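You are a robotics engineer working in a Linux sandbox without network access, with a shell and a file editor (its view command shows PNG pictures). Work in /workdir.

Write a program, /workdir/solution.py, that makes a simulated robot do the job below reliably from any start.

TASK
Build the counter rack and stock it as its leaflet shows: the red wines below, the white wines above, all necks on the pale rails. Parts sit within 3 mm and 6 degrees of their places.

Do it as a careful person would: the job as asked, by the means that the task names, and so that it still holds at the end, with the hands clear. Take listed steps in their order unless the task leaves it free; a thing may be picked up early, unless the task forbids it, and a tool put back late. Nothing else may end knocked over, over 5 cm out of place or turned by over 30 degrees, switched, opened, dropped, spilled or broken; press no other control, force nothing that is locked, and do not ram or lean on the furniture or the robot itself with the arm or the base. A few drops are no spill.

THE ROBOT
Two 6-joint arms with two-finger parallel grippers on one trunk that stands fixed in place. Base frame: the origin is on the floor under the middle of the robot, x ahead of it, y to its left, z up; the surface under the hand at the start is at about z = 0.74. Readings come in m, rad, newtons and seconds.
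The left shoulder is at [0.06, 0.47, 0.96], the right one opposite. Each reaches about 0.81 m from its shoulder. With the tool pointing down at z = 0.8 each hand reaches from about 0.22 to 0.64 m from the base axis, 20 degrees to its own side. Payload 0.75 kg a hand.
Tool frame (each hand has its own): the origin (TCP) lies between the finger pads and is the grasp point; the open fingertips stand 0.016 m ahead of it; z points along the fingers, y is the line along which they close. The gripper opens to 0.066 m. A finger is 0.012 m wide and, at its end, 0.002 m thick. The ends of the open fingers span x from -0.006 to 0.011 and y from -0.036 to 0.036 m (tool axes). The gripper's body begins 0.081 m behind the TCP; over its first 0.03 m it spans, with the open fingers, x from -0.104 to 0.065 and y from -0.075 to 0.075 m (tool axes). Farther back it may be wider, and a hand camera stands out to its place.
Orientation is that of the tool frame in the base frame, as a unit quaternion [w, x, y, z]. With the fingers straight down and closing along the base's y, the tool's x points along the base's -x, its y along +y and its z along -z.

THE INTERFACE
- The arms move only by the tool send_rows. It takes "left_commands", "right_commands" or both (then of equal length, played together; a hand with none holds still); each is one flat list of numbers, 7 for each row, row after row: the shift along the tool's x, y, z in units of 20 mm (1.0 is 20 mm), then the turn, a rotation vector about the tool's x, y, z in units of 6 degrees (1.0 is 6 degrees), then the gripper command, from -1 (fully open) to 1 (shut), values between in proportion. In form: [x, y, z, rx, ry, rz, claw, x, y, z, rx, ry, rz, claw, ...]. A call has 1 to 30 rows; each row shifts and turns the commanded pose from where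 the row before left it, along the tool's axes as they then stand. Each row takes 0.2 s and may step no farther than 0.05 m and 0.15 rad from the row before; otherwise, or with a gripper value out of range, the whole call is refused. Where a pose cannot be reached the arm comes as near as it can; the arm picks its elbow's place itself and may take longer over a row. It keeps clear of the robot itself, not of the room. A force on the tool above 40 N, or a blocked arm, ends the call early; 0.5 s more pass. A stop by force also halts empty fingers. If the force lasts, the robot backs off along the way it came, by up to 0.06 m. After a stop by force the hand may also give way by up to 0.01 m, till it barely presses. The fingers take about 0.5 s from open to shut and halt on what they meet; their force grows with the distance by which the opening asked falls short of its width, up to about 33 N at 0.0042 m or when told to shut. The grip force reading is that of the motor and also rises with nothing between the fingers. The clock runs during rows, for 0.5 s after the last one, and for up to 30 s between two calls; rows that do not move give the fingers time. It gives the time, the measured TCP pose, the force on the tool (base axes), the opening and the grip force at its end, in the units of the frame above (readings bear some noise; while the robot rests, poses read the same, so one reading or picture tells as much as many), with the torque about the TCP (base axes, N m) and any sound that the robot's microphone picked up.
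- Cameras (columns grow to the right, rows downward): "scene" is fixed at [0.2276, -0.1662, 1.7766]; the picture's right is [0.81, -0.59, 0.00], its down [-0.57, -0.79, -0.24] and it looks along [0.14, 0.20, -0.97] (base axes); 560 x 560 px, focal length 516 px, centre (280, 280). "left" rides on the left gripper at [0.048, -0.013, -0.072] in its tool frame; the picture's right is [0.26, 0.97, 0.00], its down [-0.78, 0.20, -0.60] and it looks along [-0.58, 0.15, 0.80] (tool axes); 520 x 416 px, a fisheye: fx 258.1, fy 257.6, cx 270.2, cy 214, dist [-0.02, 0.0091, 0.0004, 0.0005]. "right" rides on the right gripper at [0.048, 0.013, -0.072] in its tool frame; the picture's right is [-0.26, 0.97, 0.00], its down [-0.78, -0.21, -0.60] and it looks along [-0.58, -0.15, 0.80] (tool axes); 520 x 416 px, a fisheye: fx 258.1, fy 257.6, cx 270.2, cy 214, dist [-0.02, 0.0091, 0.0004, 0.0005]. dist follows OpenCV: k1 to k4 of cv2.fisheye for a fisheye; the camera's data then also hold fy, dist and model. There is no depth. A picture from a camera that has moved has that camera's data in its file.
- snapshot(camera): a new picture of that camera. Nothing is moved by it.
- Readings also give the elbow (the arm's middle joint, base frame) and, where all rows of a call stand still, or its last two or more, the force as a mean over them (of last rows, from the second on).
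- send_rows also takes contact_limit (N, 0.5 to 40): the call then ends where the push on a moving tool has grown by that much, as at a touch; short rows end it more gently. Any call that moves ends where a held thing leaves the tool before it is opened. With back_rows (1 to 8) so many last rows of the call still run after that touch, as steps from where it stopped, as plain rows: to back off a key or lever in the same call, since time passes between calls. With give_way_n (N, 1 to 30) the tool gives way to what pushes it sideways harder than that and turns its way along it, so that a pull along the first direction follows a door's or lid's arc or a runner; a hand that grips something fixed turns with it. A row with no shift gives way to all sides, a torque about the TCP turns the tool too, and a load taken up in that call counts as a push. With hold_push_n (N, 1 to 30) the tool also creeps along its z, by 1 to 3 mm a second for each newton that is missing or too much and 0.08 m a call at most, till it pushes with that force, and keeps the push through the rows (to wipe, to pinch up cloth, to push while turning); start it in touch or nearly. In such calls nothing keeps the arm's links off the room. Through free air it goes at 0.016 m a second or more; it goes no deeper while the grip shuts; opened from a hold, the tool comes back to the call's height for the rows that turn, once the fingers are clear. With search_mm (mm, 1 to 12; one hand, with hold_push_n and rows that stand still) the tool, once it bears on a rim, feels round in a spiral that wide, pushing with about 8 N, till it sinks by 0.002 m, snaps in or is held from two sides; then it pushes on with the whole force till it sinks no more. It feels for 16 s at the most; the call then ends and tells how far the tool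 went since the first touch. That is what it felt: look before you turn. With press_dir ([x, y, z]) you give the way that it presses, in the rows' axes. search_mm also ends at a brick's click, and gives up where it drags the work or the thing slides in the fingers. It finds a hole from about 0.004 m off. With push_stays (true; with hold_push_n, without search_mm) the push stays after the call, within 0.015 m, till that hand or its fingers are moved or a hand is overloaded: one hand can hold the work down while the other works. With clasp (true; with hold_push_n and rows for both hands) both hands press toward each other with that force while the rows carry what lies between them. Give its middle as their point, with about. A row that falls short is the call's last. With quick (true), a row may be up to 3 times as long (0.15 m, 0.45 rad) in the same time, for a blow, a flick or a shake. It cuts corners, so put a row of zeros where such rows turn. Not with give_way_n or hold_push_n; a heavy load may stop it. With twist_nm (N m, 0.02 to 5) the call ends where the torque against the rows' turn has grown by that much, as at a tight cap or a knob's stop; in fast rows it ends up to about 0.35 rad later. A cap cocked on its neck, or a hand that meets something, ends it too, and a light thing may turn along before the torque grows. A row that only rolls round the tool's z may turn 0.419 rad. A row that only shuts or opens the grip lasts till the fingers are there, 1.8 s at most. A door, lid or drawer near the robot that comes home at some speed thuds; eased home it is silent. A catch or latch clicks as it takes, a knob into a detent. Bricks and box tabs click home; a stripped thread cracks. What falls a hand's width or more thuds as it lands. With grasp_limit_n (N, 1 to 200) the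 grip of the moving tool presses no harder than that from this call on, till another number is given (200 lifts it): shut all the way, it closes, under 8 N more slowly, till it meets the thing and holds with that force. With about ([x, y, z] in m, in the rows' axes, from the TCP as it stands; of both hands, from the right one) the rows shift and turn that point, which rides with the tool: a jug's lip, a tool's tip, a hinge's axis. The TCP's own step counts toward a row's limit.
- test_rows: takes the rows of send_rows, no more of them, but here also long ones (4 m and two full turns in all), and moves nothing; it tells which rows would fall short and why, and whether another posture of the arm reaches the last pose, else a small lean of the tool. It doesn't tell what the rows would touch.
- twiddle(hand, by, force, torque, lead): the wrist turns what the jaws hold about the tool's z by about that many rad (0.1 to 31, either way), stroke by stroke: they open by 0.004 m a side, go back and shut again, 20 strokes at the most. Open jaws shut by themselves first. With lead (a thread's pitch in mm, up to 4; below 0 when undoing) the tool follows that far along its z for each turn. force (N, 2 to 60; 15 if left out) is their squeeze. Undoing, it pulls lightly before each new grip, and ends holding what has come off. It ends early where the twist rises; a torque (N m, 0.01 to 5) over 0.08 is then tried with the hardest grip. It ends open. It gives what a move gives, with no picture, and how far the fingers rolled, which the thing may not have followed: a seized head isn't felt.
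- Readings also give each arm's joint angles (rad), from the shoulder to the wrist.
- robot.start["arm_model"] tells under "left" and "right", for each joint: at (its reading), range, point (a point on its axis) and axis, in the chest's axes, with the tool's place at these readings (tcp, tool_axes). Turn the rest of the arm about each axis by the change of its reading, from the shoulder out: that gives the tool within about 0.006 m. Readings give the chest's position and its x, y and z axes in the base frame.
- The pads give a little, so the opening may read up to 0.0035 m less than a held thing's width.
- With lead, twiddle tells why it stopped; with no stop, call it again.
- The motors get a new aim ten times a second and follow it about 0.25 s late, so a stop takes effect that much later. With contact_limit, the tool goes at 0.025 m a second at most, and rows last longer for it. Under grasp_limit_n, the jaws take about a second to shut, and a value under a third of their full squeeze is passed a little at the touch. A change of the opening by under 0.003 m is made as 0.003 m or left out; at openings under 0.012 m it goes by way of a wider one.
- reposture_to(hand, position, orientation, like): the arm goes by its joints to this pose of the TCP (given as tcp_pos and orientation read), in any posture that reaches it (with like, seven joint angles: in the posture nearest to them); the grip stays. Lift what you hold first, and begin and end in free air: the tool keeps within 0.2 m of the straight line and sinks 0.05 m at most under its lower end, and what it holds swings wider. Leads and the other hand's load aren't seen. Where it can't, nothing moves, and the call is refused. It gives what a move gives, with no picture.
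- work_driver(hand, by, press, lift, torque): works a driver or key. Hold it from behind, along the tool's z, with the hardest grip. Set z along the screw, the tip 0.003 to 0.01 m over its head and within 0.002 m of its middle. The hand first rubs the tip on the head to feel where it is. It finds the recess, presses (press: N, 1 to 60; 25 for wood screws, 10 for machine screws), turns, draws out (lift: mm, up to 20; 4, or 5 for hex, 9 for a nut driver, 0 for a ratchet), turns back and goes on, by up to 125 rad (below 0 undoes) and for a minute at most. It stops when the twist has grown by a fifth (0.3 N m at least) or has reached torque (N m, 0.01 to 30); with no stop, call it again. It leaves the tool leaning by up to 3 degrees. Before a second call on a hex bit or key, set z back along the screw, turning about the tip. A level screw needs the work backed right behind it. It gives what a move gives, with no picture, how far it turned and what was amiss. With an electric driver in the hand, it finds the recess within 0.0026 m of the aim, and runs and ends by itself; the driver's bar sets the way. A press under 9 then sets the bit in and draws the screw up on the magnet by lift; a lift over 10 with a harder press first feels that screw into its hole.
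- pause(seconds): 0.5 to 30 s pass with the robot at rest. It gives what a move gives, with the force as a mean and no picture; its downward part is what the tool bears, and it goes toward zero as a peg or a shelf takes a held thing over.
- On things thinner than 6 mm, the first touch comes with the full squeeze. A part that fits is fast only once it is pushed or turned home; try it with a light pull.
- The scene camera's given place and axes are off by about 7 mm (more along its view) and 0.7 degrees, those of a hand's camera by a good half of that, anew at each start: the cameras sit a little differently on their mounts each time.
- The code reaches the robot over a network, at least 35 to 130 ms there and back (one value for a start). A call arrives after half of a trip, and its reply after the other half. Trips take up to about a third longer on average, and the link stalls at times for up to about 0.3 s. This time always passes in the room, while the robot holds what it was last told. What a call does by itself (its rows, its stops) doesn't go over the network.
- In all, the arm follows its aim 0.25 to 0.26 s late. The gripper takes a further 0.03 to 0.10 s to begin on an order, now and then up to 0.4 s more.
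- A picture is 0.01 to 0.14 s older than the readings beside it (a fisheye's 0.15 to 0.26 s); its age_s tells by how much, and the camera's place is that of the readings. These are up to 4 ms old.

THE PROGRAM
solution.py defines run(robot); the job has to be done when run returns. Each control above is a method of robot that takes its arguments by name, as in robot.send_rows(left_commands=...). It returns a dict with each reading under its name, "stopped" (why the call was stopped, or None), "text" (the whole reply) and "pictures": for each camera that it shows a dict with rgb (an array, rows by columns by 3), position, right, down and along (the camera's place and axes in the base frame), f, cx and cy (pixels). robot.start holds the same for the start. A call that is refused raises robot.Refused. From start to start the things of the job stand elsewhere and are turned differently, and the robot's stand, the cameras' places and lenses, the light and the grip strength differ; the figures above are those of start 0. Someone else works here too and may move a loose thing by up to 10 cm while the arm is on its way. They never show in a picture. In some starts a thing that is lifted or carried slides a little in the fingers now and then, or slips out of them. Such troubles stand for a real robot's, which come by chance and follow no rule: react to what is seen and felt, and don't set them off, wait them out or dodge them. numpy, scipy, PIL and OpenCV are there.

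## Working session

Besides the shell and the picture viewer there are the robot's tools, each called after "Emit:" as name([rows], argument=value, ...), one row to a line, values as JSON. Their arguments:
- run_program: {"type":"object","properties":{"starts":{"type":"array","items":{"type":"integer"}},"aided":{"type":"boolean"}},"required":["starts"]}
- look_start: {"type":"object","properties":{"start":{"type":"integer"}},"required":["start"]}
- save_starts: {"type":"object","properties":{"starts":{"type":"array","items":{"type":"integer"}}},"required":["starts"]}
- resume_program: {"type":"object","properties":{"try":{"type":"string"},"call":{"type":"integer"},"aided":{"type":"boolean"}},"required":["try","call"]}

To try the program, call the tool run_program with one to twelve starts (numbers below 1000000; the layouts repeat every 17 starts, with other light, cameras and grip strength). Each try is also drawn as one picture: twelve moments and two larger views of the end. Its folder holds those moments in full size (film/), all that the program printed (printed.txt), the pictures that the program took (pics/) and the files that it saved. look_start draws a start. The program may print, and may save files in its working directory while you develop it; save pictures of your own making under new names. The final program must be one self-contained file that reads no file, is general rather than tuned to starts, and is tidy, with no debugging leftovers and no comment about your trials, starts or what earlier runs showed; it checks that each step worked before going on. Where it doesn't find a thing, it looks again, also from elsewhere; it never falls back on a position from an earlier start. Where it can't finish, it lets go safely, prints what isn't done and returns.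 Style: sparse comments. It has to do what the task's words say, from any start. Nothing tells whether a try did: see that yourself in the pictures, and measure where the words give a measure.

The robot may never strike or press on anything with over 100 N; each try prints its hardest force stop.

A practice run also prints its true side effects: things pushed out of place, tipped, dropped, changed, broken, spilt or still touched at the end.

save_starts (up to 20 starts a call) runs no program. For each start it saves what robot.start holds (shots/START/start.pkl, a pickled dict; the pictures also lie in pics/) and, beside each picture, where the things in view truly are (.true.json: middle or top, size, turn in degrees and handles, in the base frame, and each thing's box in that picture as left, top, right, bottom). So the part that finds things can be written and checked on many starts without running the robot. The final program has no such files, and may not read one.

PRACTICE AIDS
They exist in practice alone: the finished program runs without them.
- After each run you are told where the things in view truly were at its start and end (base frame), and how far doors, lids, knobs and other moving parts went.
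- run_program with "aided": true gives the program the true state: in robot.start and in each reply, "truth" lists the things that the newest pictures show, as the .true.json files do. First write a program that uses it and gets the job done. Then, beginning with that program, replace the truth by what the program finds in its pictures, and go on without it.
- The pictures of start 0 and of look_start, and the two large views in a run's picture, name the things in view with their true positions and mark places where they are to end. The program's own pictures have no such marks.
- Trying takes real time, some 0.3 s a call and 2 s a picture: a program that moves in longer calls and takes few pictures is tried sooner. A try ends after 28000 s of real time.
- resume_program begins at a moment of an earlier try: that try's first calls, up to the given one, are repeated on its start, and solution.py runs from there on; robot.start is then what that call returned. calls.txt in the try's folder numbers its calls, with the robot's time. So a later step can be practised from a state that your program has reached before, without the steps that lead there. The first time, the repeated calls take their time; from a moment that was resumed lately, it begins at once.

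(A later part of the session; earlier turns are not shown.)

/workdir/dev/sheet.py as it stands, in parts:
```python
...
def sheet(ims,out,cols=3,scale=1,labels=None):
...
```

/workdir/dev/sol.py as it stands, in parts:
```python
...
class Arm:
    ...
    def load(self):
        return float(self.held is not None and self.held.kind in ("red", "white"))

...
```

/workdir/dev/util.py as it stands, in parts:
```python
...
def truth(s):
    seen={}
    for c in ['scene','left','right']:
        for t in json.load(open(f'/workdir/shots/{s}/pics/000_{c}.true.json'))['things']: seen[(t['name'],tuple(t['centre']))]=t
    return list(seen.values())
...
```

```bash
cd /workdir && cat dev/src/30_vision.py dev/src/40_arm.py
```

```text
# ---------------------------------------------------------------- pictures

class View:
    """A picture with its camera; T is the camera's frame (x right, y down, z along)."""

    def __init__(self, picture):
        self.rgb = np.asarray(picture["rgb"])
        u, _, v = np.linalg.svd(np.array([picture["right"], picture["down"], picture["along"]], float).T)
        self.T = frame(picture["position"], u @ v)
        self.f = np.array([picture["f"], picture.get("fy", picture["f"])], float)
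        self.c = np.array([picture["cx"], picture["cy"]], float)
        self.k = np.array(picture["dist"], float) if picture.get("model") == "fisheye" else None
        self.smooth = cv2.GaussianBlur(self.rgb.astype(np.float32), (0, 0), 0.7)
        self.usable = np.zeros(self.rgb.shape[:2], np.uint8)
        self.usable[3:-3, 3:-3] = 1
        if self.k is not None:
            v, u = np.indices(self.usable.shape)
            self.usable[np.hypot(u - self.c[0], v - self.c[1]) > 1.03 * self.f[0]] = 0

    @property
    def eye(self):
        return self.T[:3, 3]

    def bend(self, t):
        k, t2 = self.k, t * t
        return 1 + t2 * (k[0] + t2 * (k[1] + t2 * (k[2] + t2 * k[3])))

    def project(self, P):
        Q = local(self.T, P)
        if self.k is None:
            return Q[..., :2] / np.maximum(Q[..., 2:], 1e-6) * self.f + self.c
        r = np.hypot(Q[..., 0], Q[..., 1]) + 1e-12
        t = np.arctan2(r, Q[..., 2])
        return Q[..., :2] * (t * self.bend(t) / r)[..., None] * self.f + self.c

    def rays(self, uv):
        m = (np.asarray(uv, float) - self.c) / self.f
        r = norm(m)[..., None] + 1e-12
        t = np.arctan(r) if self.k is None else r / self.bend(r / self.bend(r))
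        return np.concatenate([m / r * np.sin(t), np.cos(t)], -1) @ self.T[:3, :3].T

    def on_plane(self, uv, z):
        d = self.rays(uv)
        return self.eye + d * ((z - self.eye[2]) / np.minimum(d[..., 2], -1e-3))[..., None]

    def at(self, image, uv):
        """Nearest pixels of the image; its border stands for all that lies outside."""
        u = np.clip(np.rint(uv[..., 0]), 0, image.shape[1] - 1).astype(np.intp)
        v = np.clip(np.rint(uv[..., 1]), 0, image.shape[0] - 1).astype(np.intp)
        return image[v, u]

    def visible(self, P, blockers):
        seen = self.at(self.usable, self.project(P)) > 0
        for thing in blockers:
            if seen.any():
                seen[seen] = ~thing.hides(P[seen], self.eye)
        return seen

    def slope(self, P):
        """Pixels per metre: the picture's two axes by the room's three."""
        uv = self.project(P)
        return uv, np.stack([self.project(P + 1e-5 * e) - uv for e in np.eye(3)], -1) / 1e-5

    def strength(self, uv, normal, sign, reach):
        """Edge strength on short lines across the expected edges."""
        offsets = np.arange(-reach - 2, reach + 3)
        grid = (uv[:, None] + offsets[:, None] * normal[:, None]).astype(np.float32)
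        line = cv2.remap(self.smooth, grid[..., 0], grid[..., 1], cv2.INTER_LINEAR, borderMode=cv2.BORDER_REPLICATE)
        change = (line[:, 2:] - line[:, :-2]) / 2
        size = norm(change) * (change.sum(-1) * sign[:, None] <= 0)
        return size, (line[:, 2:] + line[:, :-2]).mean(-1) / 2


class Outline:
    """The edges of a thing as the view should show them."""

    def __init__(self, view, thing, seen):
        rows = thing.edges(view.eye)[seen]
        self.P = rows[:, :3]
        self.uv, self.slope = view.slope(self.P)
        along = np.einsum("nij,nj->ni", self.slope, rows[:, 3:6])
        self.weight = np.minimum(norm(along) / 3, 1)
        self.normal = unit(np.c_[along[:, 1], -along[:, 0]])
        self.pull = np.einsum("ni,nij->nj", self.normal, self.slope)
        self.sign = np.sign((self.pull * rows[:, 6:]).sum(1))

    def jacobian(self, pivot):
        return np.c_[self.pull, np.cross(self.P - pivot, self.pull)]

    def peaks(self, view, reach):
        """Offsets of the edges found across each sample, and how clear each is."""
        size, level = view.strength(self.uv, self.normal, self.sign, reach)
        left, mid, right = size[:, :-2], size[:, 1:-1], size[:, 2:]
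        offset = np.arange(-reach, reach + 1) + 0.5 * (left - right) / np.minimum(left - 2 * mid + right, -1e-6)
        contrast = mid / (0.035 * level[:, 1:-1] + 3.5)
        clear = np.where((mid >= left) & (mid > right), contrast ** 2 / (1 + contrast ** 2), 0) ** 2
        return np.where(clear > 0, offset, 0), clear


def fit(view, fixed, loose=(), held=(), blockers=(), camera=None, pivot=None, reaches=(6, 3, 2)):
    """Moves the camera and the loose and held things till their edges match the picture.

    camera is the spread of the camera's pose about the pivot; loose and held are pairs of thing and
    spread, and held things ride with the camera. Gives each thing's share of matched edges and the
    number of its edges in sight, and the covariance of each moved pose.
    """
    pairs = list(loose) + list(held)
    things = list(fixed) + [thing for thing, _ in pairs]
    riding = [thing for thing, _ in held]
    spreads = [np.zeros((6, 6)) if camera is None else camera] + [S for _, S in pairs]
    pivot = view.eye if pivot is None else pivot
    first = [view.T] + [thing.T for thing, _ in pairs]
    x = np.zeros(6 * len(spreads))
    for reach in reaches:
        if reach > 2 or reach == reaches[0]:
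            points = [thing.edges(view.eye)[:, :3] for thing in things]
            seen = np.split(view.visible(np.vstack(points), things + list(blockers)), np.cumsum([len(P) for P in points])[:-1])
        blocks = []
        for i, thing in enumerate(things):
            if seen[i].any():
                outline = Outline(view, thing, seen[i])
                J = np.zeros((len(outline.P), len(x)))
                if thing not in riding:
                    J[:, :6] = -outline.jacobian(pivot) @ spreads[0]
                k = i - len(fixed) + 1
                if k > 0:
                    J[:, 6 * k:6 * k + 6] = outline.jacobian(thing.p) @ spreads[k]
                blocks.append((J, *outline.peaks(view, reach), outline.weight, np.full(len(J), i)))
        if not blocks:
            return {thing: (0.0, 0.0) for thing in things}, [S @ S.T for S in spreads]
        J, offset, clear, weight, owner = (np.concatenate(part) for part in zip(*blocks))
        step = np.zeros(len(x))
        for width in np.geomspace(max(0.6 * reach, 0.7), max(0.22 * reach, 0.55), 6):
            odds = clear * np.exp(-0.5 * ((offset - (J @ step)[:, None]) / width) ** 2)
            total = odds.sum(1)
            aim = (odds * offset).sum(1) / (total + 1e-12)
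            W = weight * total / (total + 0.12) * np.minimum(clear.max(1) + 0.1, 1) / max(1.2, width) ** 2
            H = (J * W[:, None]).T @ J + np.eye(len(x))
            step = np.linalg.solve(H, (J * W[:, None]).T @ aim - x)
        x += step
        moves = [S @ x[6 * k:6 * k + 6] for k, S in enumerate(spreads)]
        view.T = twisted(first[0], moves[0], pivot)
        for (thing, _), T, move in zip(pairs, first[1:], moves[1:]):
            thing.T = twisted(T, move)
            if thing in riding:
                thing.T = twisted(thing.T, moves[0], pivot)
    match = (clear * np.exp(-0.5 * (offset - (J @ step)[:, None]) ** 2)).max(1) * weight
    counts = np.bincount(owner, weight, len(things))
    shares = np.bincount(owner, match, len(things)) / (counts + 1)
    C = np.linalg.inv(H)
    return (dict(zip(things, zip(shares, counts))),
            [S @ C[6 * k:6 * k + 6, 6 * k:6 * k + 6] @ S.T for k, S in enumerate(spreads)])


def edge_maps(view, blur):
    """For each of eight directions: how near a clear edge across that direction is."""
    if not hasattr(view, "ridges"):
        gx, gy = (cv2.Sobel(view.smooth, cv2.CV_32F, *d, scale=1 / 8) for d in ((1, 0), (0, 1)))
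        xx, yy, xy = (gx * gx).sum(-1), (gy * gy).sum(-1), (gx * gy).sum(-1)
        contrast = (xx + yy) / (0.035 * view.smooth.mean(-1) + 3.5) ** 2
        way = 0.5 * np.arctan2(2 * xy, xx - yy)
        size = np.sqrt(xx + yy)
        v, u = np.indices(size.shape, np.float32)
        crest = np.ones(size.shape, bool)
        for s in (1, -1):
            crest &= size >= cv2.remap(size, u + s * np.cos(way), v + s * np.sin(way), cv2.INTER_LINEAR)
        clear = crest * (contrast / (1 + contrast)) ** 2 * view.usable
        view.ridges = [(clear * np.maximum(np.cos(2 * (way - k * np.pi / 8)), 0) ** 3).astype(np.float32) for k in range(8)]
        view.maps = {}
    if blur not in view.maps:
        view.maps[blur] = np.stack([np.minimum(cv2.GaussianBlur(r, (0, 0), blur) * 2.5 * blur, 1) for r in view.ridges])
    return view.maps[blur]


def agreement(view, uv, normal, weight, blur):
    """Mean edge evidence for outlines (last axis but one: their samples)."""
    maps = edge_maps(view, blur)
    way = np.rint(np.arctan2(normal[..., 1], normal[..., 0]) * 8 / np.pi).astype(np.intp) % 8
    u = np.clip(np.rint(uv[..., 0]), 0, maps.shape[2] - 1).astype(np.intp)
    v = np.clip(np.rint(uv[..., 1]), 0, maps.shape[1] - 1).astype(np.intp)
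    return (maps[way, v, u] * weight).sum(-1) / (weight.sum(-1) + 1e-9)


def hunt(view, things, blockers, S, pivot, samples=260):
    """The shift and turn of the things together, within the spread S, that best meets the picture's edges."""
    outlines = []
    for thing in things:
        outlines.append(Outline(view, thing, view.visible(thing.edges(view.eye)[:, :3], list(things) + list(blockers))))
    P, uv, slope, normal, weight, sign = (np.concatenate([getattr(o, name) for o in outlines])
                                          for name in ("P", "uv", "slope", "normal", "weight", "sign"))
    if weight.sum() < 5:
        return np.zeros(6)
    rng = np.random.default_rng(0)
    odds = weight * (1 + 2 * np.abs(sign))
    some = rng.choice(len(P), samples, p=odds / odds.sum())
    J = (np.concatenate([slope, np.cross((P - pivot)[:, None], slope)], 2)[some] @ S).astype(np.float32)
    mean, root = np.zeros(6), np.eye(6)
    for count, keep in ((3000, 60), (1200, 40), (800, 30), (600, 25), (400, 20)):
        x = mean + rng.normal(size=(count, 6)) @ root.T
        scatter = np.sqrt(((J @ root) ** 2).sum((1, 2)).mean() / 2)
        blur = min((1.2, 2.0, 3.2, 5.0), key=lambda b: abs(b - 0.45 * scatter))
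        places = uv[some] + (x.astype(np.float32) @ J.reshape(-1, 6).T).reshape(count, -1, 2)
        score = agreement(view, places, normal[some], np.ones(samples), blur) - 0.002 * (x * x).sum(1)
        best = x[np.argsort(-score)[:keep]]
        share = np.linspace(1, 0.1, keep) ** 2
        mean = np.average(best, 0, share)
        root = np.linalg.cholesky(np.cov(best.T, aweights=share) + 0.05 * root @ root.T)
    return S @ best[:5].mean(0)


# ---------------------------------------------------------------- the arms

UPPER_ARM, FOREARM, TOOL = np.array([0.0595, 0, 0.3]), 0.3, 0.1998
LOW = np.array([-3.05, -1.81, 0.035, -3.05, -1.83, -3.05])
HIGH = np.array([3.05, 1.22, 3.1, 3.05, 2.19, 3.05])
DOWN = np.diag([-1.0, 1.0, -1.0])
OFFSET_SPREAD = np.array([0.02, 0.015, 0.02, 0.055, 0.025, 0.085])


class Trouble(Exception):
    """A step did not work."""


class Chain:
    """An arm's nominal kinematics. Angles are signed alike for both arms."""

    def __init__(self, shoulder):
        self.shoulder = shoulder

    def links(self, q):
        turret = rz(q[0])
        upper = turret @ ry(q[1])
        fore = upper @ ry(q[2])
        rolled = fore @ rz(q[3])
        R = rolled @ ry(q[4]) @ rz(q[5])
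        elbow = self.shoulder + upper @ UPPER_ARM
        wrist = elbow + FOREARM * fore[:, 2]
        axes = np.array([EZ, turret[:, 1], turret[:, 1], fore[:, 2], rolled[:, 1], R[:, 2]])
        return frame(wrist + TOOL * R[:, 2], R), axes, np.array([self.shoulder, self.shoulder, elbow, wrist, wrist, wrist])

    def pose(self, q):
        return self.links(q)[0]

    def jacobian(self, q):
        T, axes, points = self.links(q)
        return np.c_[np.cross(axes, T[:3, 3] - points), axes].T

    def solve(self, T):
        """Joint angles for the pose, elbow up; the arm points at what is out of reach."""
        w = T[:3, 3] - TOOL * T[:3, 2] - self.shoulder
        upper, crook = norm(UPPER_ARM), np.arctan2(UPPER_ARM[0], UPPER_ARM[2])
        bend = np.arccos(np.clip((w @ w - upper ** 2 - FOREARM ** 2) / (2 * upper * FOREARM), -1, 1))
        waist = np.arctan2(w[1], w[0])
        lean = (np.arctan2(np.hypot(w[0], w[1]), w[2]) - crook
                - np.arctan2(FOREARM * np.sin(bend), upper + FOREARM * np.cos(bend)))
        M = (rz(waist) @ ry(lean + bend + crook)).T @ T[:3, :3]
        return np.array([waist, lean, bend + crook, np.arctan2(M[1, 2], M[0, 2]),
                         np.arccos(np.clip(M[2, 2], -1, 1)), np.arctan2(M[2, 1], -M[2, 0])])


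def wrapped(a):
    return (a + np.pi) % (2 * np.pi) - np.pi


class Calibration:
    """Learns from the hand's pictures where the tool truly is at given joint readings.

    Joint offsets, sag and the placing of the arm are linear terms; a smooth field over the postures
    and the play of the last moves take up the rest.
    """

    def __init__(self, chain):
        self.chain = chain
        self.offsets = np.zeros(6)
        self.records = []

    def terms(self, q, load):
        q = q + self.offsets
        T, J = self.chain.pose(q), self.chain.jacobian(q)
        sag = J[2] * [0, 0.02, 0.05, 0.05, 0.06, 0]
        placing = np.c_[spread(8, 0)[:, :3], np.r_[np.cross(EZ, T[:3, 3] - (0.4, 0, 0)), EZ] * 0.7 * DEG]
        return T, J, np.c_[J * OFFSET_SPREAD, J * sag, J * sag * 0.6 * load, placing, spread(0.7, 0.3, T[:3, :3])]

    def kernel(self, a, b):
        """Covariance of the pose errors of two lists of (readings, travel so far, jacobian, terms)."""
        (qa, ta, Ja, Fa), (qb, tb, Jb, Fb) = ([np.array(part) for part in zip(*side)] for side in (a, b))
        near = np.exp(-0.5 * (((qa[:, None] - qb) / [0.5, 0.4, 0.6, 0.8, 0.6, 1.5]) ** 2).sum(-1))
        recent = np.exp(-np.abs(ta[:, None] - tb) / 0.25)
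        Ja, Jb = (J.reshape(-1, 6) * [1, 1, 1.3, 2.2, 2, 2.2] for J in (Ja, Jb))
        return (Fa.reshape(len(Ja), -1) @ Fb.reshape(len(Jb), -1).T
                + Ja @ Jb.T * np.kron(0.003 ** 2 * near + 0.0014 ** 2 * recent, np.ones((6, 6))))

    def add(self, q, load, travel, T, C):
        self.records = self.records[-39:] + [(q, load, travel, T, 4 * C + spread(0.2, 0.06) ** 2)]
        for again in (True, False) if len(self.records) > 4 else (True, True, False):
            self.known, misses = [], []
            for q, load, travel, T, _ in self.records:
                nominal, J, F = self.terms(q, load)
                self.known.append((q, travel, J, F))
                misses.append(twist(nominal, T) + J @ self.offsets)
            K = self.kernel(self.known, self.known)
            for i, record in enumerate(self.records):
                K[6 * i:6 * i + 6, 6 * i:6 * i + 6] += record[4]
            self.inverse = np.linalg.inv(K)
            self.weights = self.inverse @ np.concatenate(misses)
            if again:
                self.offsets = OFFSET_SPREAD * (np.vstack([F[:, :6] for *_, F in self.known]).T @ self.weights)

    def predict(self, q, load, travel):
        """The tool's pose and its covariance."""
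        nominal, J, F = self.terms(q, load)
        here = [(q, travel, J, F)]
        C = self.kernel(here, here)
        if not self.records:
            return nominal, C
        k = self.kernel(here, self.known)
        return twisted(nominal, k @ self.weights - J @ self.offsets), C - k @ self.inverse @ k.T


class Arm:
    def __init__(self, robot, name):
        self.robot, self.name = robot, name
        self.side = 1 if name == "left" else -1
        start = robot.start
        chest = frame(start["chest position"], np.array(start["chest axes"]).T)
        self.chain = Chain(apply(chest, start["arm_model"][name]["point"][1]))
        self.calibration = Calibration(self.chain)
        self.q, self.travel = None, 0.0
        self.read(start)
        self.aim = self.q.copy()
        self.slack = np.array([0, 0.006, 0, 0, 0, 0])
        self.opening = self.width
        self.held = self.hold = None
        w, x, y, z = start[name + "_orientation"]
        tool = frame(start[name + "_tcp_pos"], Rotation.from_quat([x, y, z, w]).as_matrix())
        self.mount = inv(tool) @ View(start["pictures"][name]).T

    def read(self, reply):
        q = np.array(reply[self.name + "_joint angles"])[[0, 1, 3, 4, 5, 6]] * [-self.side, 1, 1, -self.side, 1, -self.side]
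        if self.q is not None:
            self.travel += norm(q - self.q)
        self.q, self.width = q, reply[self.name + "_grip_width"]

    @property
    def load(self):
        return float(self.held is not None and self.held.kind in ("red", "white"))

    def pose_at(self, q):
        return self.calibration.predict(q, self.load, self.travel + norm(q - self.q))[0]

    @property
    def T(self):
        return self.pose_at(self.q)

    def rough_joints(self, T):
        return wrapped(self.chain.solve(T) - self.calibration.offsets)

    def joints_for(self, T):
        q = self.rough_joints(T)
        for _ in range(3):
            J = self.chain.jacobian(q + self.calibration.offsets)
            q = q + np.linalg.solve(J.T @ J + 1e-5 * np.eye(6), J.T @ twist(self.pose_at(q), T))
        return q

    def band(self, q):
        """How far each joint trails its command through friction."""
        out = np.clip((np.hypot(*(self.chain.links(q)[2][3] - self.chain.shoulder)[:2]) - 0.25) / 0.3, 0, 1.2)
        return np.array([2.5, 8 + 8 * out + 2 * self.load, 6 + 2 * out + 2 * self.load, 3, 4, 3]) * 1e-3

    def send(self, aims, **options):
        """Plays commanded joint angles, one row for each."""
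        rows = []
        T = self.chain.pose(self.aim)
        claw = float(np.clip(1 - 2 * self.opening / FULL_WIDTH, -1, 1))
        for aim in aims:
            goal = self.chain.pose(aim)
            d = twist(T, goal)
            count = int(max(norm(d[:3]) / 0.048, norm(d[3:]) / 0.145)) + 1
            for _ in range(count):
                R = T[:3, :3]
                rows += [*(R.T @ d[:3] / count / 0.02), *(R.T @ d[3:] / count / (6 * DEG)), claw]
                T = twisted(T, d / count)
        for i in range(0, len(rows), 210):
            reply = self.robot.send_rows(**{self.name + "_commands": [float(v) for v in rows[i:i + 210]]}, **options)
            self.read(reply)
            if reply["stopped"]:
                self.aim = self.q.copy()
                return reply
        self.aim = np.array(aims[-1])
        return reply

    def follow(self, path, rest=1, free=True):
        """Takes the joints along the path of readings, leading each by its friction. True if not stopped."""
        lead = np.clip(self.aim + self.slack - self.q, -self.band(self.q), self.band(self.q))
        anchor, before, aims = self.q.copy(), self.q.copy(), []
        for q in path:
            going = np.abs(q - anchor) > 0.0012
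            lead = np.where(going, np.sign(q - anchor) * self.band(q), 0.7 * lead)
            anchor[going] = q[going]
            aims.append(np.clip(q + lead - self.slack, LOW + [0, 0, 0.2, 0, 0, 0], HIGH))
        reply = self.send(aims + aims[-1:] * rest)
        if free and not reply["stopped"]:
            miss = self.q - path[-1]
            stuck_within = (np.abs(self.q - before) < 0.0015) & (np.abs(lead) < 0.8 * self.band(self.q))
            self.slack += np.where(stuck_within, 0, np.clip(miss, -0.03, 0.03)) * np.where(np.abs(miss) > 0.006, 0.6, 0.35)
        return not reply["stopped"]

    def glide(self, T, step=8 * MM, **options):
        """A straight, slow move of the tool."""
        start, goal = self.T, self.joints_for(T)
        d = twist(start, T)
        count = int(max(norm(d[:3]) / step, norm(d[3:]) / (6 * step))) + 1
        shares = np.arange(1, count + 1) / count
        ends = wrapped(self.q - self.rough_joints(start)), wrapped(goal - self.rough_joints(T))
        path = [self.rough_joints(between(start, T, s)) + (1 - s) * ends[0] + s * ends[1] for s in shares]
        if np.abs(np.diff([self.q] + path, axis=0)).max() > 0.6:
            raise Trouble("no straight way for the %s arm" % self.name)
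        return self.follow(path, **options)

    def sweep(self, stations, speed=1.0):
        """A move in joint space through the stations, eased at both ends."""
        stations = np.array([self.q] + list(stations))
        lengths = [1e-6 + max(norm(self.chain.pose(a)[:3, 3] - self.chain.pose(b)[:3, 3]) / 0.035, np.abs(a - b).max() / 0.1)
                   for a, b in zip(stations, stations[1:])]
        marks = np.r_[0, np.cumsum(lengths)]
        count = int(marks[-1] / speed) + 3
        pace = np.minimum(np.minimum(np.arange(1, count + 1), np.arange(count, 0, -1)), 2.5)
        places = np.cumsum(pace) / pace.sum() * marks[-1]
        return self.follow(np.array([np.interp(places, marks, column) for column in stations.T]).T, rest=2)

    def settle(self, T, points, tolerance, tries=5):
        """Nudges the tool till its points are where the pose T has them. The last bit falls to the wrist."""
        points = np.atleast_2d(points)
        for attempt in range(tries + 1):
            now = self.T
            miss = (apply(T, points) - apply(now, points)) / tolerance
            if norm(miss).max() < 1 or attempt == tries:
                return norm(miss).max()
            J = self.chain.jacobian(self.q + self.calibration.offsets)
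            A = np.vstack([(J[:3] + np.cross(J[3:].T, P - now[:3, 3]).T) / np.reshape(tolerance, (-1, 1))
                           for P in apply(now, points)] + [J[3:] / (1.5 * DEG)])
            b = np.r_[miss.ravel(), twist(now, T)[3:] / (1.5 * DEG)]
            options = []
            for big in itertools.product((False, True), repeat=3):
                use = np.r_[big, True, True, True]
                dq = np.zeros(6)
                dq[use] = np.linalg.solve(A[:, use].T @ A[:, use] + 100 * np.eye(use.sum()), A[:, use].T @ b)
                options.append((((A @ dq - b) ** 2).sum() + ((A[:, use] * 0.0022) ** 2).sum(), dq))
            self.follow([self.q + min(options, key=lambda option: option[0])[1]])

    def grip(self, opening, **options):
        self.opening = opening
        self.send([self.aim] * 3, **options)
```

```bash
cd /workdir && cat dev/util.py dev/sheet.py dev/lib0.py dev/bafinger.py; cat shots/0/pics/*scene*.true.json | head -80
```

```text
import sys,pickle,json,time,glob;sys.path.insert(0,'/workdir/dev')
import numpy as np,cv2
import sol
from sol import *
from sheet import sheet
np.set_printoptions(precision=4,suppress=True,linewidth=170)
def truth(s):
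    seen={}
    for c in ['scene','left','right']:
        for t in json.load(open(f'/workdir/shots/{s}/pics/000_{c}.true.json'))['things']: seen[(t['name'],tuple(t['centre']))]=t
    return list(seen.values())
def true_things(tr):
    out=[]
    for t in tr:
        n=t['name'];c=np.array(t['centre']);yaw=t['yaw']*DEG;tl=t['tilt']*DEG
        if 'post' in n: out.append(Thing('post',frame(c+(0.0005*EZ if not tl else 0),rz(yaw)@rx(tl))))
        elif 'rail' in n: out.append(Thing(n[:4],frame(c,rz(yaw+np.pi/2)@ry(tl))))
        elif 'quarter' in n: out.append(Thing('red' if 'red' in n else 'white',frame(c+0.0005*EZ,ry(-np.pi/2))))
        elif 'base' in n: out.append(Thing('base',frame(c-0.02*EZ,rz(yaw+np.pi/2))))
        elif 'board' in n: out.append(Thing('board',frame(c-0.001*EZ,rz(yaw+np.pi/2))))
    return out
def rpose(r,h):
    w,x,y,z=r[h+'_orientation'];return frame(r[h+'_tcp_pos'],Rotation.from_quat([x,y,z,w]).as_matrix())
def draw(view,things,blockers=(),scale=2,gamma=0.8):
    im=cv2.resize((255*(view.rgb/255.)**gamma).astype(np.uint8),None,fx=scale,fy=scale,interpolation=cv2.INTER_CUBIC)
    for t in things:
        P=t.edges(view.eye)[:,:3];P=P[view.visible(P,list(things)+list(blockers))]
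        for u in (view.project(P)+0.5)*scale-0.5: cv2.circle(im,tuple(np.rint(u*16).astype(int)),12,(0,255,255) if t.kind!='post' else (255,0,255),-1,cv2.LINE_AA,4)
    return im
def pics(run): return [e for e in pickle.load(open(f'/workdir/runs/{run}/log.pkl','rb')) if 'pic' in e]
def darkmask(v):
    m=(v.smooth.max(-1)<62).astype(np.uint8)
    m=cv2.morphologyEx(m,cv2.MORPH_OPEN,np.ones((5,5)))
    n,lab=cv2.connectedComponents(m)
    m=np.isin(lab,[l for l in np.unique(lab[-6,40:-40]) if l]).astype(np.uint8)
    v.usable[cv2.dilate(m,np.ones((9,9)))>0]=0
import sys,pickle,cv2,numpy as np
def sheet(ims,out,cols=3,scale=1,labels=None):
    ims=[cv2.resize(i,None,fx=scale,fy=scale,interpolation=cv2.INTER_CUBIC) if scale!=1 else i.copy() for i in ims]
    H=max(i.shape[0] for i in ims);W=max(i.shape[1] for i in ims)
    rows=(len(ims)+cols-1)//cols
    o=np.zeros((rows*H,cols*W,3),np.uint8)
    for k,i in enumerate(ims):
        if labels: cv2.putText(i,str(labels[k]),(4,16),0,0.55,(255,255,0),2)
        o[k//cols*H:k//cols*H+i.shape[0],k%cols*W:k%cols*W+i.shape[1]]=i
    cv2.imwrite(out,o[...,::-1])
if __name__=='__main__':
    L=[e for e in pickle.load(open(sys.argv[1]+'/log.pkl','rb')) if 'pic' in e]
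    idx=eval(sys.argv[2]);cols=int(sys.argv[3]);sc=float(sys.argv[4])
    sheet([L[i]['pic']['rgb'] for i in idx],'/workdir/v/a.png',cols,sc,[f"{i} {L[i]['tag']}" for i in idx])
import numpy as np, pickle, os, sys, time
from scipy.spatial.transform import Rotation as Rot
np.set_printoptions(precision=4,suppress=True,linewidth=170)
SIDE={'left':-1,'right':1}
def rx(a): c,s=np.cos(a),np.sin(a); return np.array([[1,0,0],[0,c,-s],[0,s,c]])
def ry(a): c,s=np.cos(a),np.sin(a); return np.array([[c,0,s],[0,1,0],[-s,0,c]])
def rz(a): c,s=np.cos(a),np.sin(a); return np.array([[c,-s,0],[s,c,0],[0,0,1]])
def shoulder(h): return np.array([0.06,-0.47*SIDE[h],0.96])
LO=np.array([-3.054,-1.815,0.035,-3.054,-1.833,-3.054]);HI=np.array([3.054,1.2217,3.107,3.054,2.199,3.054])
def fk(h,q):
    A=rz(q[0])@ry(q[1]);B=A@ry(q[2]);R=B@rz(q[3])@ry(q[4])@rz(q[5])
    return shoulder(h)+A@[0.0595,0,0.3]+B[:,2]*0.3+R[:,2]*0.1998,R
def ik(h,p,R):
    w=p-R[:,2]*0.1998-shoulder(h)
    q0=np.arctan2(w[1],w[0]);r=np.hypot(w[0],w[1]);d=np.hypot(r,w[2])
    a=np.hypot(0.0595,0.3);off=np.arctan2(0.0595,0.3)
    c=(d*d-a*a-0.09)/(2*a*0.3)
    if abs(c)>1: return None
    e=np.arccos(c)
    q1=np.arctan2(r,w[2])-np.arctan2(0.3*np.sin(e),a+0.3*np.cos(e))-off
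    q2=e+off
    M=(rz(q0)@ry(q1+q2)).T@R
    q4=np.arccos(np.clip(M[2,2],-1,1));q3=np.arctan2(M[1,2],M[0,2]);q5=np.arctan2(M[2,1],-M[2,0])
    return np.array([q0,q1,q2,q3,q4,q5])
def pose(r, h):
    w,x,y,z = r[h+'_orientation']
    return np.array(r[h+'_tcp_pos']), Rot.from_quat([x,y,z,w]).as_matrix()
def joints(r,h):
    j=r[h+'_joint angles'];s=SIDE[h]
    return np.array([s*j[0],j[1],j[3],s*j[4],j[5],s*j[6]])
DOWN = np.diag([-1.,1,-1])
def tool(az=0,tilt=0,roll=0):
    "tool leaning towards azimuth az by tilt, rolled about own z (deg)"
    return rz(np.radians(az))@ry(-np.radians(tilt))@DOWN@rz(np.radians(roll))
def rows(p0,R0,p1,R1,g,step=0.03,turn=0.12,n=1):
    rv = Rot.from_matrix(R0.T@R1).as_rotvec()
    n = int(max(n,np.ceil(np.linalg.norm(p1-p0)/step),np.ceil(np.linalg.norm(rv)/turn)))
    out=[];R=R0
    for i in range(n):
        out += list(R.T@(p1-p0)/n/0.02)+list(rv/n/np.radians(6))+[g]
        R = R@Rot.from_rotvec(rv/n).as_matrix()
    return [float(v) for v in out]
class Rig:
    def __init__(s,robot):
        s.robot=robot;s.r=robot.start;s.log=[]
        s.cmd={h:pose(s.r,h) for h in SIDE};s.g={h:-1. for h in SIDE}
    def note(s,tag,h,r,**k):
        s.log.append(dict(tag=tag,h=h,cmd=s.cmd.get(h),g=s.g.get(h),r={a:b for a,b in r.items() if a not in('text','pictures')},**k))
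    def go(s,h,p,R,g=None,tag='',step=0.03,n=1,extra=0,**kw):
        p=np.array(p,float)
        if g is not None: s.g[h]=g
        rr=rows(*s.cmd[h],p,R,s.g[h],step=step,n=n)+[0,0,0,0,0,0,s.g[h]]*extra
        for i in range(0,len(rr),210):
            s.r=s.robot.send_rows(**{h+'_commands':rr[i:i+210]},**kw)
        s.cmd[h]=(p,R);s.note(tag,h,s.r)
        if s.r['stopped']: print('STOP',tag,s.r['stopped'])
        return s.r
    def goq(s,h,q,**k): return s.go(h,*fk(h,q),**k)
    def snap(s,c,tag=''):
        r=s.robot.snapshot(camera=c)
        s.note(tag,c,s.r,pic=r['pictures'][c],truth=r.get('truth'))
        return r['pictures'][c]
    def save(s): pickle.dump(s.log,open('log.pkl','wb'))
from util import *
def mount(h):
    s=1 if h=='right' else -1
    u,_,v=np.linalg.svd(np.array([[-0.256*s,0.967,0],[-0.776,-0.205*s,-0.597],[-0.577,-0.153*s,0.802]]).T)
    return frame([0.0476,0.0125*s,-0.0727],u@v)
class F(Shape):
    half=np.zeros(3)
    def __init__(s,g,w):
        rows=[]
        for k,sg in enumerate((1,-1)):
            xa,ya,xa1,ya1,xb,yb,xb1,yb1,yt,zt=g
            Y=lambda y:sg*(w/2+y)
            def seg(a,b,n,dark):
                a=np.array(a);b=np.array(b);P=a+(np.arange(n)[:,None]+.5)/n*(b-a);return np.c_[P,np.tile((b-a)/n,(n,1)),np.tile(dark,(n,1))]
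            rows+=[seg((xa,Y(ya),.015),(xa1,Y(ya1),-.012),24,-EX),seg((xb,Y(yb),.015),(xb1,Y(yb1),-.040),44,EX),seg((xa-.001,Y(yt),zt),(xb+.001,Y(yt),zt),8,-EZ)]
        s.lines=np.vstack(rows)
g=np.array([8.9,1.3,14.2,13.5,-0.6,0,-20.9,5.7,0,16])*MM;g0=g.copy()
items=[];groups=[]
for s in range(17):
    d=pickle.load(open(f'/workdir/shots/{s}/start.pkl','rb'))
    for h in ('left','right'): items.append((View(d['pictures'][h]),d[h+'_grip_width'],(s,h)))
for run,s in (('005_start1',1),('005_start5',5),('003_start0',0)):
    for e in pics(run):
        if e['tag']=='grip' and 0.03<e['r'][e['h']+'_grip_width']<0.06: items.append((View(e['pic']),e['r'][e['h']+'_grip_width'],(s,e['h'])))
keys=sorted({k for _,_,k in items});T={k:mount(k[1]) for k in keys}
def relocate():
  for v,w,k in items[:34]:
    v.T=mount(k[1]);t=Thing('f',np.eye(4),F(g,w));S=spread(3,0.3)
    o=Outline(v,t,np.ones(len(t.shape.lines),bool));grey=np.log(cv2.GaussianBlur(v.smooth.mean(-1),(0,0),1.5)+15)
    G=np.array(list(itertools.product(np.arange(-12,12.1,1.2),np.arange(-8.4,8.5,1.2),np.arange(-14.4,14.5,1.2))))*MM
    uv=v.project(o.P[::2]-G[:,None]);side=(o.normal*o.sign[:,None])[::2]*3.5
    sc=np.clip(v.at(grey,uv-side)-v.at(grey,uv+side),-.3,0.6).mean(1);v.T=shifted(v.T,G[sc.argmax()])
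    q,_=fit(v,[t],camera=spread(3,0.25),reaches=(4,3,2));T[k]=v.T;print('%.2f/%.2f'%(sc.max(),q[t][0]),end=' ')
ng=10;n=ng+6*len(keys)
for it,(reach,width) in enumerate([(6,2),(6,2),(4,1.5),(4,1),(3,1),(3,.8),(3,.8),(3,.8)]):
    if it in (0,): relocate()
    H=np.zeros((n,n));b=np.zeros(n);tot=cnt=0
    for v,w,k in items:
        v.T=T[k];t=Thing('f',np.eye(4),F(g,w));E=t.edges(v.eye);seen=v.visible(E[:,:3],[])
        o=Outline(v,t,seen);off,cl=o.peaks(v,reach)
        odds=cl*np.exp(-.5*(off/width)**2);s=odds.sum(1);aim=(odds*off).sum(1)/(s+1e-9);W=o.weight*s/(s+.12)*(1 if w>0.06 else 4)
        J=np.zeros((len(W),n))
        for j in range(ng):
            x=g.copy();x[j]+=1e-6;J[:,j]=((F(x,w).lines[seen,:3]-E[seen,:3])*o.pull).sum(1)/1e-6
        i=ng+6*keys.index(k);J[:,i:i+6]=-o.jacobian(v.eye)
        H+=(J*W[:,None]).T@J;b+=(J*W[:,None]).T@aim;tot+=(W*aim**2).sum();cnt+=W.sum()
    sig=np.r_[np.ones(ng)*5*MM,np.tile([3.5*MM]*3+[.3*DEG]*3,len(keys))];sig[9]=0.3*MM
    cur=np.r_[g-g0,np.concatenate([twist(mount(k[1]),T[k]) for k in keys])]
    d=np.linalg.solve(H+np.diag(sig**-2),b-cur/sig**2);g=g+d[:ng]
    for i,k in enumerate(keys): T[k]=twisted(T[k],d[ng+6*i:ng+6*i+6])
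    print(it,round(np.sqrt(tot/cnt),3),int(cnt),end='; ')
print();print((g*1000).round(2))
for h in ('left','right'):
    D=np.array([twist(mount(h),T[k])*np.r_[[1000]*3,[1/DEG]*3] for k in keys if k[1]==h]);print(h,D.mean(0).round(2),D.std(0).round(2),np.abs(D).max(0).round(1))
ims=[]
for i in (0,3,14,21,36,37):
    v,w,k=items[i];v.T=T[k];ims.append(draw(v,[Thing('f',np.eye(4),F(g,w))],scale=2,gamma=.6)[200:,150:900])
sheet(ims,'/workdir/v/a.png',3,0.85)
pickle.dump(T,open('/workdir/v/mounts.pkl','wb'))
{"time_s": 0.0, "things": [{"name": "brass rack post", "centre": [0.272, 0.117, 0.785], "size": [0.018, 0.018, 0.071], "yaw": -86.0, "tilt": 0, "foot_top_z": [0.75, 0.821], "box": [208, 270, 219, 284]}, {"name": "brass rack post", "centre": [0.485, -0.369, 0.785], "size": [0.018, 0.018, 0.071], "yaw": 18.0, "tilt": 0, "foot_top_z": [0.75, 0.821], "box": [443, 408, 460, 418]}, {"name": "brass rack post", "centre": [0.582, 0.113, 0.775], "size": [0.018, 0.018, 0.071], "yaw": 65.0, "tilt": 0, "foot_top_z": [0.74, 0.811], "box": [330, 188, 341, 205]}, {"name": "brass rack post", "centre": [0.529, -0.013, 0.785], "size": [0.018, 0.018, 0.071], "yaw": 148.0, "tilt": 0, "foot_top_z": [0.75, 0.821], "box": [347, 247, 359, 262]}, {"name": "pale neck rail", "centre": [0.565, -0.146, 0.764], "size": [0.208, 0.022, 0.028], "yaw": -108.0, "tilt": 0, "foot_top_z": [0.75, 0.778], "box": [382, 249, 432, 349]}, {"name": "dark body rail", "centre": [0.534, 0.125, 0.764], "size": [0.208, 0.022, 0.028], "yaw": -90.0, "tilt": 0, "foot_top_z": [0.75, 0.778], "box": [281, 165, 348, 248]}, {"name": "sealed red quarter bottle", "centre": [0.365, 0.245, 0.775], "size": [0.051, 0.051, 0.188], "yaw": 90.0, "tilt": 90, "foot_top_z": [0.75, 0.801], "box": [176, 173, 258, 236]}, {"name": "sealed red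 quarter bottle", "centre": [0.365, 0.333, 0.775], "size": [0.051, 0.051, 0.188], "yaw": 90.0, "tilt": 90, "foot_top_z": [0.75, 0.801], "box": [153, 159, 234, 204]}, {"name": "sealed white quarter bottle", "centre": [0.365, -0.245, 0.775], "size": [0.051, 0.051, 0.188], "yaw": 90.0, "tilt": 90, "foot_top_z": [0.75, 0.801], "box": [348, 359, 406, 415]}, {"name": "sealed white quarter bottle", "centre": [0.365, -0.333, 0.775], "size": [0.051, 0.051, 0.188], "yaw": 90.0, "tilt": 90, "foot_top_z": [0.75, 0.801], "box": [353, 396, 435, 473]}, {"name": "bottle rack base", "centre": [0.369, 0.0, 0.77], "size": [0.208, 0.15, 0.04], "yaw": -90.0, "tilt": 0, "foot_top_z": [0.75, 0.79], "box": [228, 236, 329, 361]}, {"name": "counter rack work board", "centre": [0.409, 0.0, 0.751], "size": [0.77, 0.33, 0.022], "yaw": -90.0, "tilt": 0, "foot_top_z": [0.74, 0.762], "box": [136, 128, 484, 497]}]}
```

View /workdir/start0/pics/000_scene.png

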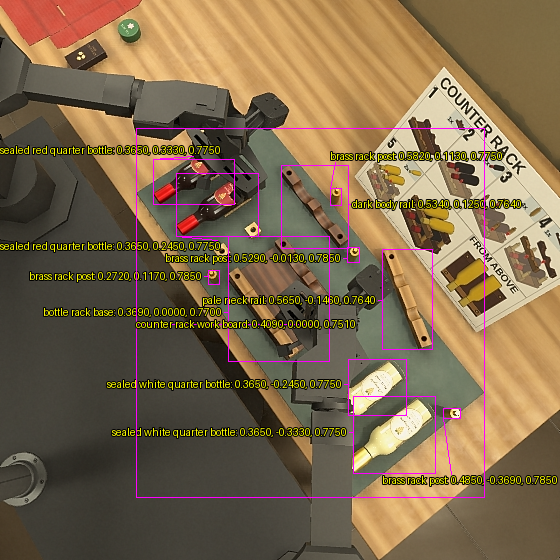

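```bash
cd /workdir && cat > dev/t10.py <<'E'
from util import *
ims=[]
for s in range(17):
    d=pickle.load(open(f'/workdir/shots/{s}/start.pkl','rb'))
    ims.append(np.asarray(d['pictures']['scene']['rgb']))
sheet(ims[:9],'/workdir/v/a.png',3,1,list(range(9)))
sheet(ims[9:],'/workdir/v/b.png',3,1,list(range(9,17)))
for s in range(17):
    tr=truth(s)
    print(s,' | '.join('%s %.3f %.3f %.3f y%d t%d'%(t['name'].split()[-2][:4]+t['name'].split()[-1][:4],*t['centre'],t['yaw'],t['tilt']) for t in tr if ('post' in t['name'] or 'rail' in t['name'] or 'base' in t['name'])))
print(set(t['name'] for s in range(17) for t in truth(s)))
E
python dev/t10.py; ls runs runs/005*
```

```text
0 rackpost 0.272 0.117 0.785 y-86 t0 | rackpost 0.485 -0.369 0.785 y18 t0 | rackpost 0.582 0.113 0.775 y65 t0 | rackpost 0.529 -0.013 0.785 y148 t0 | neckrail 0.565 -0.146 0.764 y-108 t0 | bodyrail 0.534 0.125 0.764 y-90 t0 | rackbase 0.369 0.000 0.770 y-90 t0
1 rackpost 0.494 0.045 0.785 y-85 t0 | rackpost 0.525 -0.128 0.785 y118 t0 | rackpost 0.391 0.293 0.775 y-27 t0 | rackpost 0.386 -0.287 0.785 y99 t0 | neckrail 0.658 -0.201 0.751 y-96 t90 | bodyrail 0.560 0.118 0.764 y-96 t0 | rackbase 0.419 -0.100 0.770 y-90 t0
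2 rackpost 0.265 -0.104 0.785 y-17 t0 | rackpost 0.360 -0.295 0.785 y-77 t0 | rackpost 0.569 -0.088 0.785 y31 t0 | rackpost 0.501 -0.481 0.785 y-153 t0 | neckrail 0.562 -0.327 0.764 y95 t0 | bodyrail 0.534 -0.025 0.764 y-90 t0 | rackbase 0.369 -0.150 0.770 y-90 t0
3 rackpost 0.598 0.184 0.785 y130 t0 | rackpost 0.586 -0.413 0.785 y-38 t0 | rackpost 0.361 -0.187 0.785 y-8 t0 | rackpost 0.351 -0.044 0.785 y-156 t0 | neckrail 0.634 -0.225 0.764 y-90 t0 | bodyrail 0.634 0.025 0.764 y-90 t0 | rackbase 0.469 -0.100 0.770 y-90 t0
4 rackpost 0.287 0.014 0.775 y54 t0 | rackpost 0.471 0.095 0.785 y12 t0 | rackpost 0.401 0.132 0.785 y-89 t0 | rackpost 0.514 -0.217 0.785 y41 t0 | neckrail 0.568 -0.260 0.764 y93 t0 | bodyrail 0.601 0.149 0.764 y108 t0 | rackbase 0.419 -0.050 0.770 y-90 t0
5 rackpost 0.386 0.321 0.749 y173 t90 | rackpost 0.499 -0.061 0.785 y-108 t0 | rackpost 0.476 0.047 0.785 y136 t0 | rackpost 0.433 -0.265 0.785 y-105 t0 | neckrail 0.560 -0.198 0.764 y-112 t0 | bodyrail 0.532 0.188 0.764 y75 t0 | rackbase 0.369 -0.100 0.770 y-90 t0
6 rackpost 0.537 0.329 0.785 y-44 t0 | rackpost 0.286 -0.002 0.775 y-156 t0 | rackpost 0.370 -0.140 0.785 y24 t0 | rackpost 0.637 -0.166 0.775 y108 t0 | neckrail 0.584 -0.125 0.764 y-90 t0 | bodyrail 0.640 0.028 0.760 y95 t18 | rackbase 0.419 0.000 0.770 y-90 t0
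7 rackpost 0.270 -0.070 0.785 y-159 t0 | rackpost 0.500 -0.279 0.785 y-174 t0 | rackpost 0.266 -0.169 0.785 y2 t0 | rackpost 0.490 -0.026 0.785 y12 t0 | neckrail 0.582 -0.354 0.763 y-65 t10 | bodyrail 0.581 -0.042 0.762 y100 t18 | rackbase 0.369 -0.150 0.770 y-90 t0
8 rackpost 0.598 0.026 0.752 y-62 t97 | rackpost 0.428 -0.399 0.775 y-103 t0 | rackpost 0.533 -0.074 0.785 y-153 t0 | rackpost 0.485 -0.142 0.785 y-171 t0 | neckrail 0.543 -0.228 0.764 y86 t0 | bodyrail 0.550 0.139 0.764 y95 t0 | rackbase 0.369 0.000 0.770 y-90 t0
9 rackpost 0.438 0.137 0.785 y-108 t0 | rackpost 0.470 -0.122 0.785 y77 t0 | rackpost 0.279 0.082 0.785 y129 t0 | rackpost 0.498 -0.396 0.785 y41 t0 | neckrail 0.534 -0.175 0.764 y-90 t0 | bodyrail 0.555 0.062 0.764 y-70 t0 | rackbase 0.369 -0.050 0.770 y-90 t0
10 rackpost 0.380 0.143 0.785 y-14 t0 | rackpost 0.548 -0.083 0.785 y86 t0 | rackpost 0.564 0.234 0.785 y-51 t0 | rackpost 0.308 -0.065 0.785 y-21 t0 | neckrail 0.609 -0.216 0.764 y-55 t0 | bodyrail 0.593 0.101 0.764 y-84 t0 | rackbase 0.419 -0.050 0.770 y-90 t0
11 rackpost 0.359 -0.165 0.785 y31 t0 | rackpost 0.549 0.017 0.785 y-39 t0 | rackpost 0.431 0.131 0.785 y-95 t0 | rackpost 0.361 -0.421 0.749 y-10 t90 | neckrail 0.543 -0.183 0.764 y-120 t0 | bodyrail 0.546 0.228 0.764 y73 t0 | rackbase 0.369 0.000 0.770 y-90 t0
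12 rackpost 0.493 0.134 0.785 y-129 t0 | rackpost 0.421 -0.176 0.785 y143 t0 | rackpost 0.573 0.140 0.785 y-174 t0 | rackpost 0.260 0.026 0.785 y-124 t0 | neckrail 0.534 -0.125 0.764 y-90 t0 | bodyrail 0.534 0.125 0.764 y-90 t0 | rackbase 0.369 0.000 0.770 y-90 t0
13 rackpost 0.542 -0.022 0.785 y-118 t0 | rackpost 0.535 -0.171 0.785 y-75 t0 | rackpost 0.307 -0.105 0.785 y20 t0 | rackpost 0.499 -0.162 0.785 y-131 t0 | neckrail 0.584 -0.125 0.764 y-90 t0 | bodyrail 0.584 0.125 0.764 y-90 t0 | rackbase 0.419 0.000 0.770 y-90 t0
14 rackpost 0.577 0.234 0.785 y89 t0 | rackpost 0.622 -0.146 0.785 y179 t0 | rackpost 0.303 -0.082 0.785 y-17 t0 | rackpost 0.537 -0.329 0.785 y-110 t0 | neckrail 0.584 -0.175 0.764 y-90 t0 | bodyrail 0.617 0.118 0.764 y124 t0 | rackbase 0.419 -0.050 0.770 y-90 t0
15 rackpost 0.499 0.105 0.785 y170 t0 | rackpost 0.324 -0.225 0.785 y25 t0 | rackpost 0.303 0.088 0.785 y10 t0 | rackpost 0.302 0.012 0.785 y-171 t0 | neckrail 0.595 -0.082 0.764 y48 t0 | bodyrail 0.602 0.167 0.764 y-104 t0 | rackbase 0.419 -0.050 0.770 y-90 t0
16 rackpost 0.308 0.052 0.785 y-14 t0 | rackpost 0.404 0.091 0.785 y-154 t0 | rackpost 0.406 0.371 0.749 y-180 t90 | rackpost 0.544 -0.201 0.785 y4 t0 | neckrail 0.540 -0.064 0.764 y-88 t0 | bodyrail 0.596 0.131 0.764 y82 t0 | rackbase 0.419 -0.050 0.770 y-90 t0
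{'sealed red quarter bottle', 'pale neck rail', 'counter rack work board', 'bottle rack base', 'counter rack leaflet', 'sealed white quarter bottle', 'brass rack post', 'dark body rail'}
runs:
002_start0
003_start0
004_start0
004_start12
005_start1
005_start5

runs/005_start1:
calls.txt
film
film.png
log.pkl
pics
printed.txt
solution.py

runs/005_start5:
calls.txt
film
film.png
log.pkl
pics
printed.txt
solution.py
```

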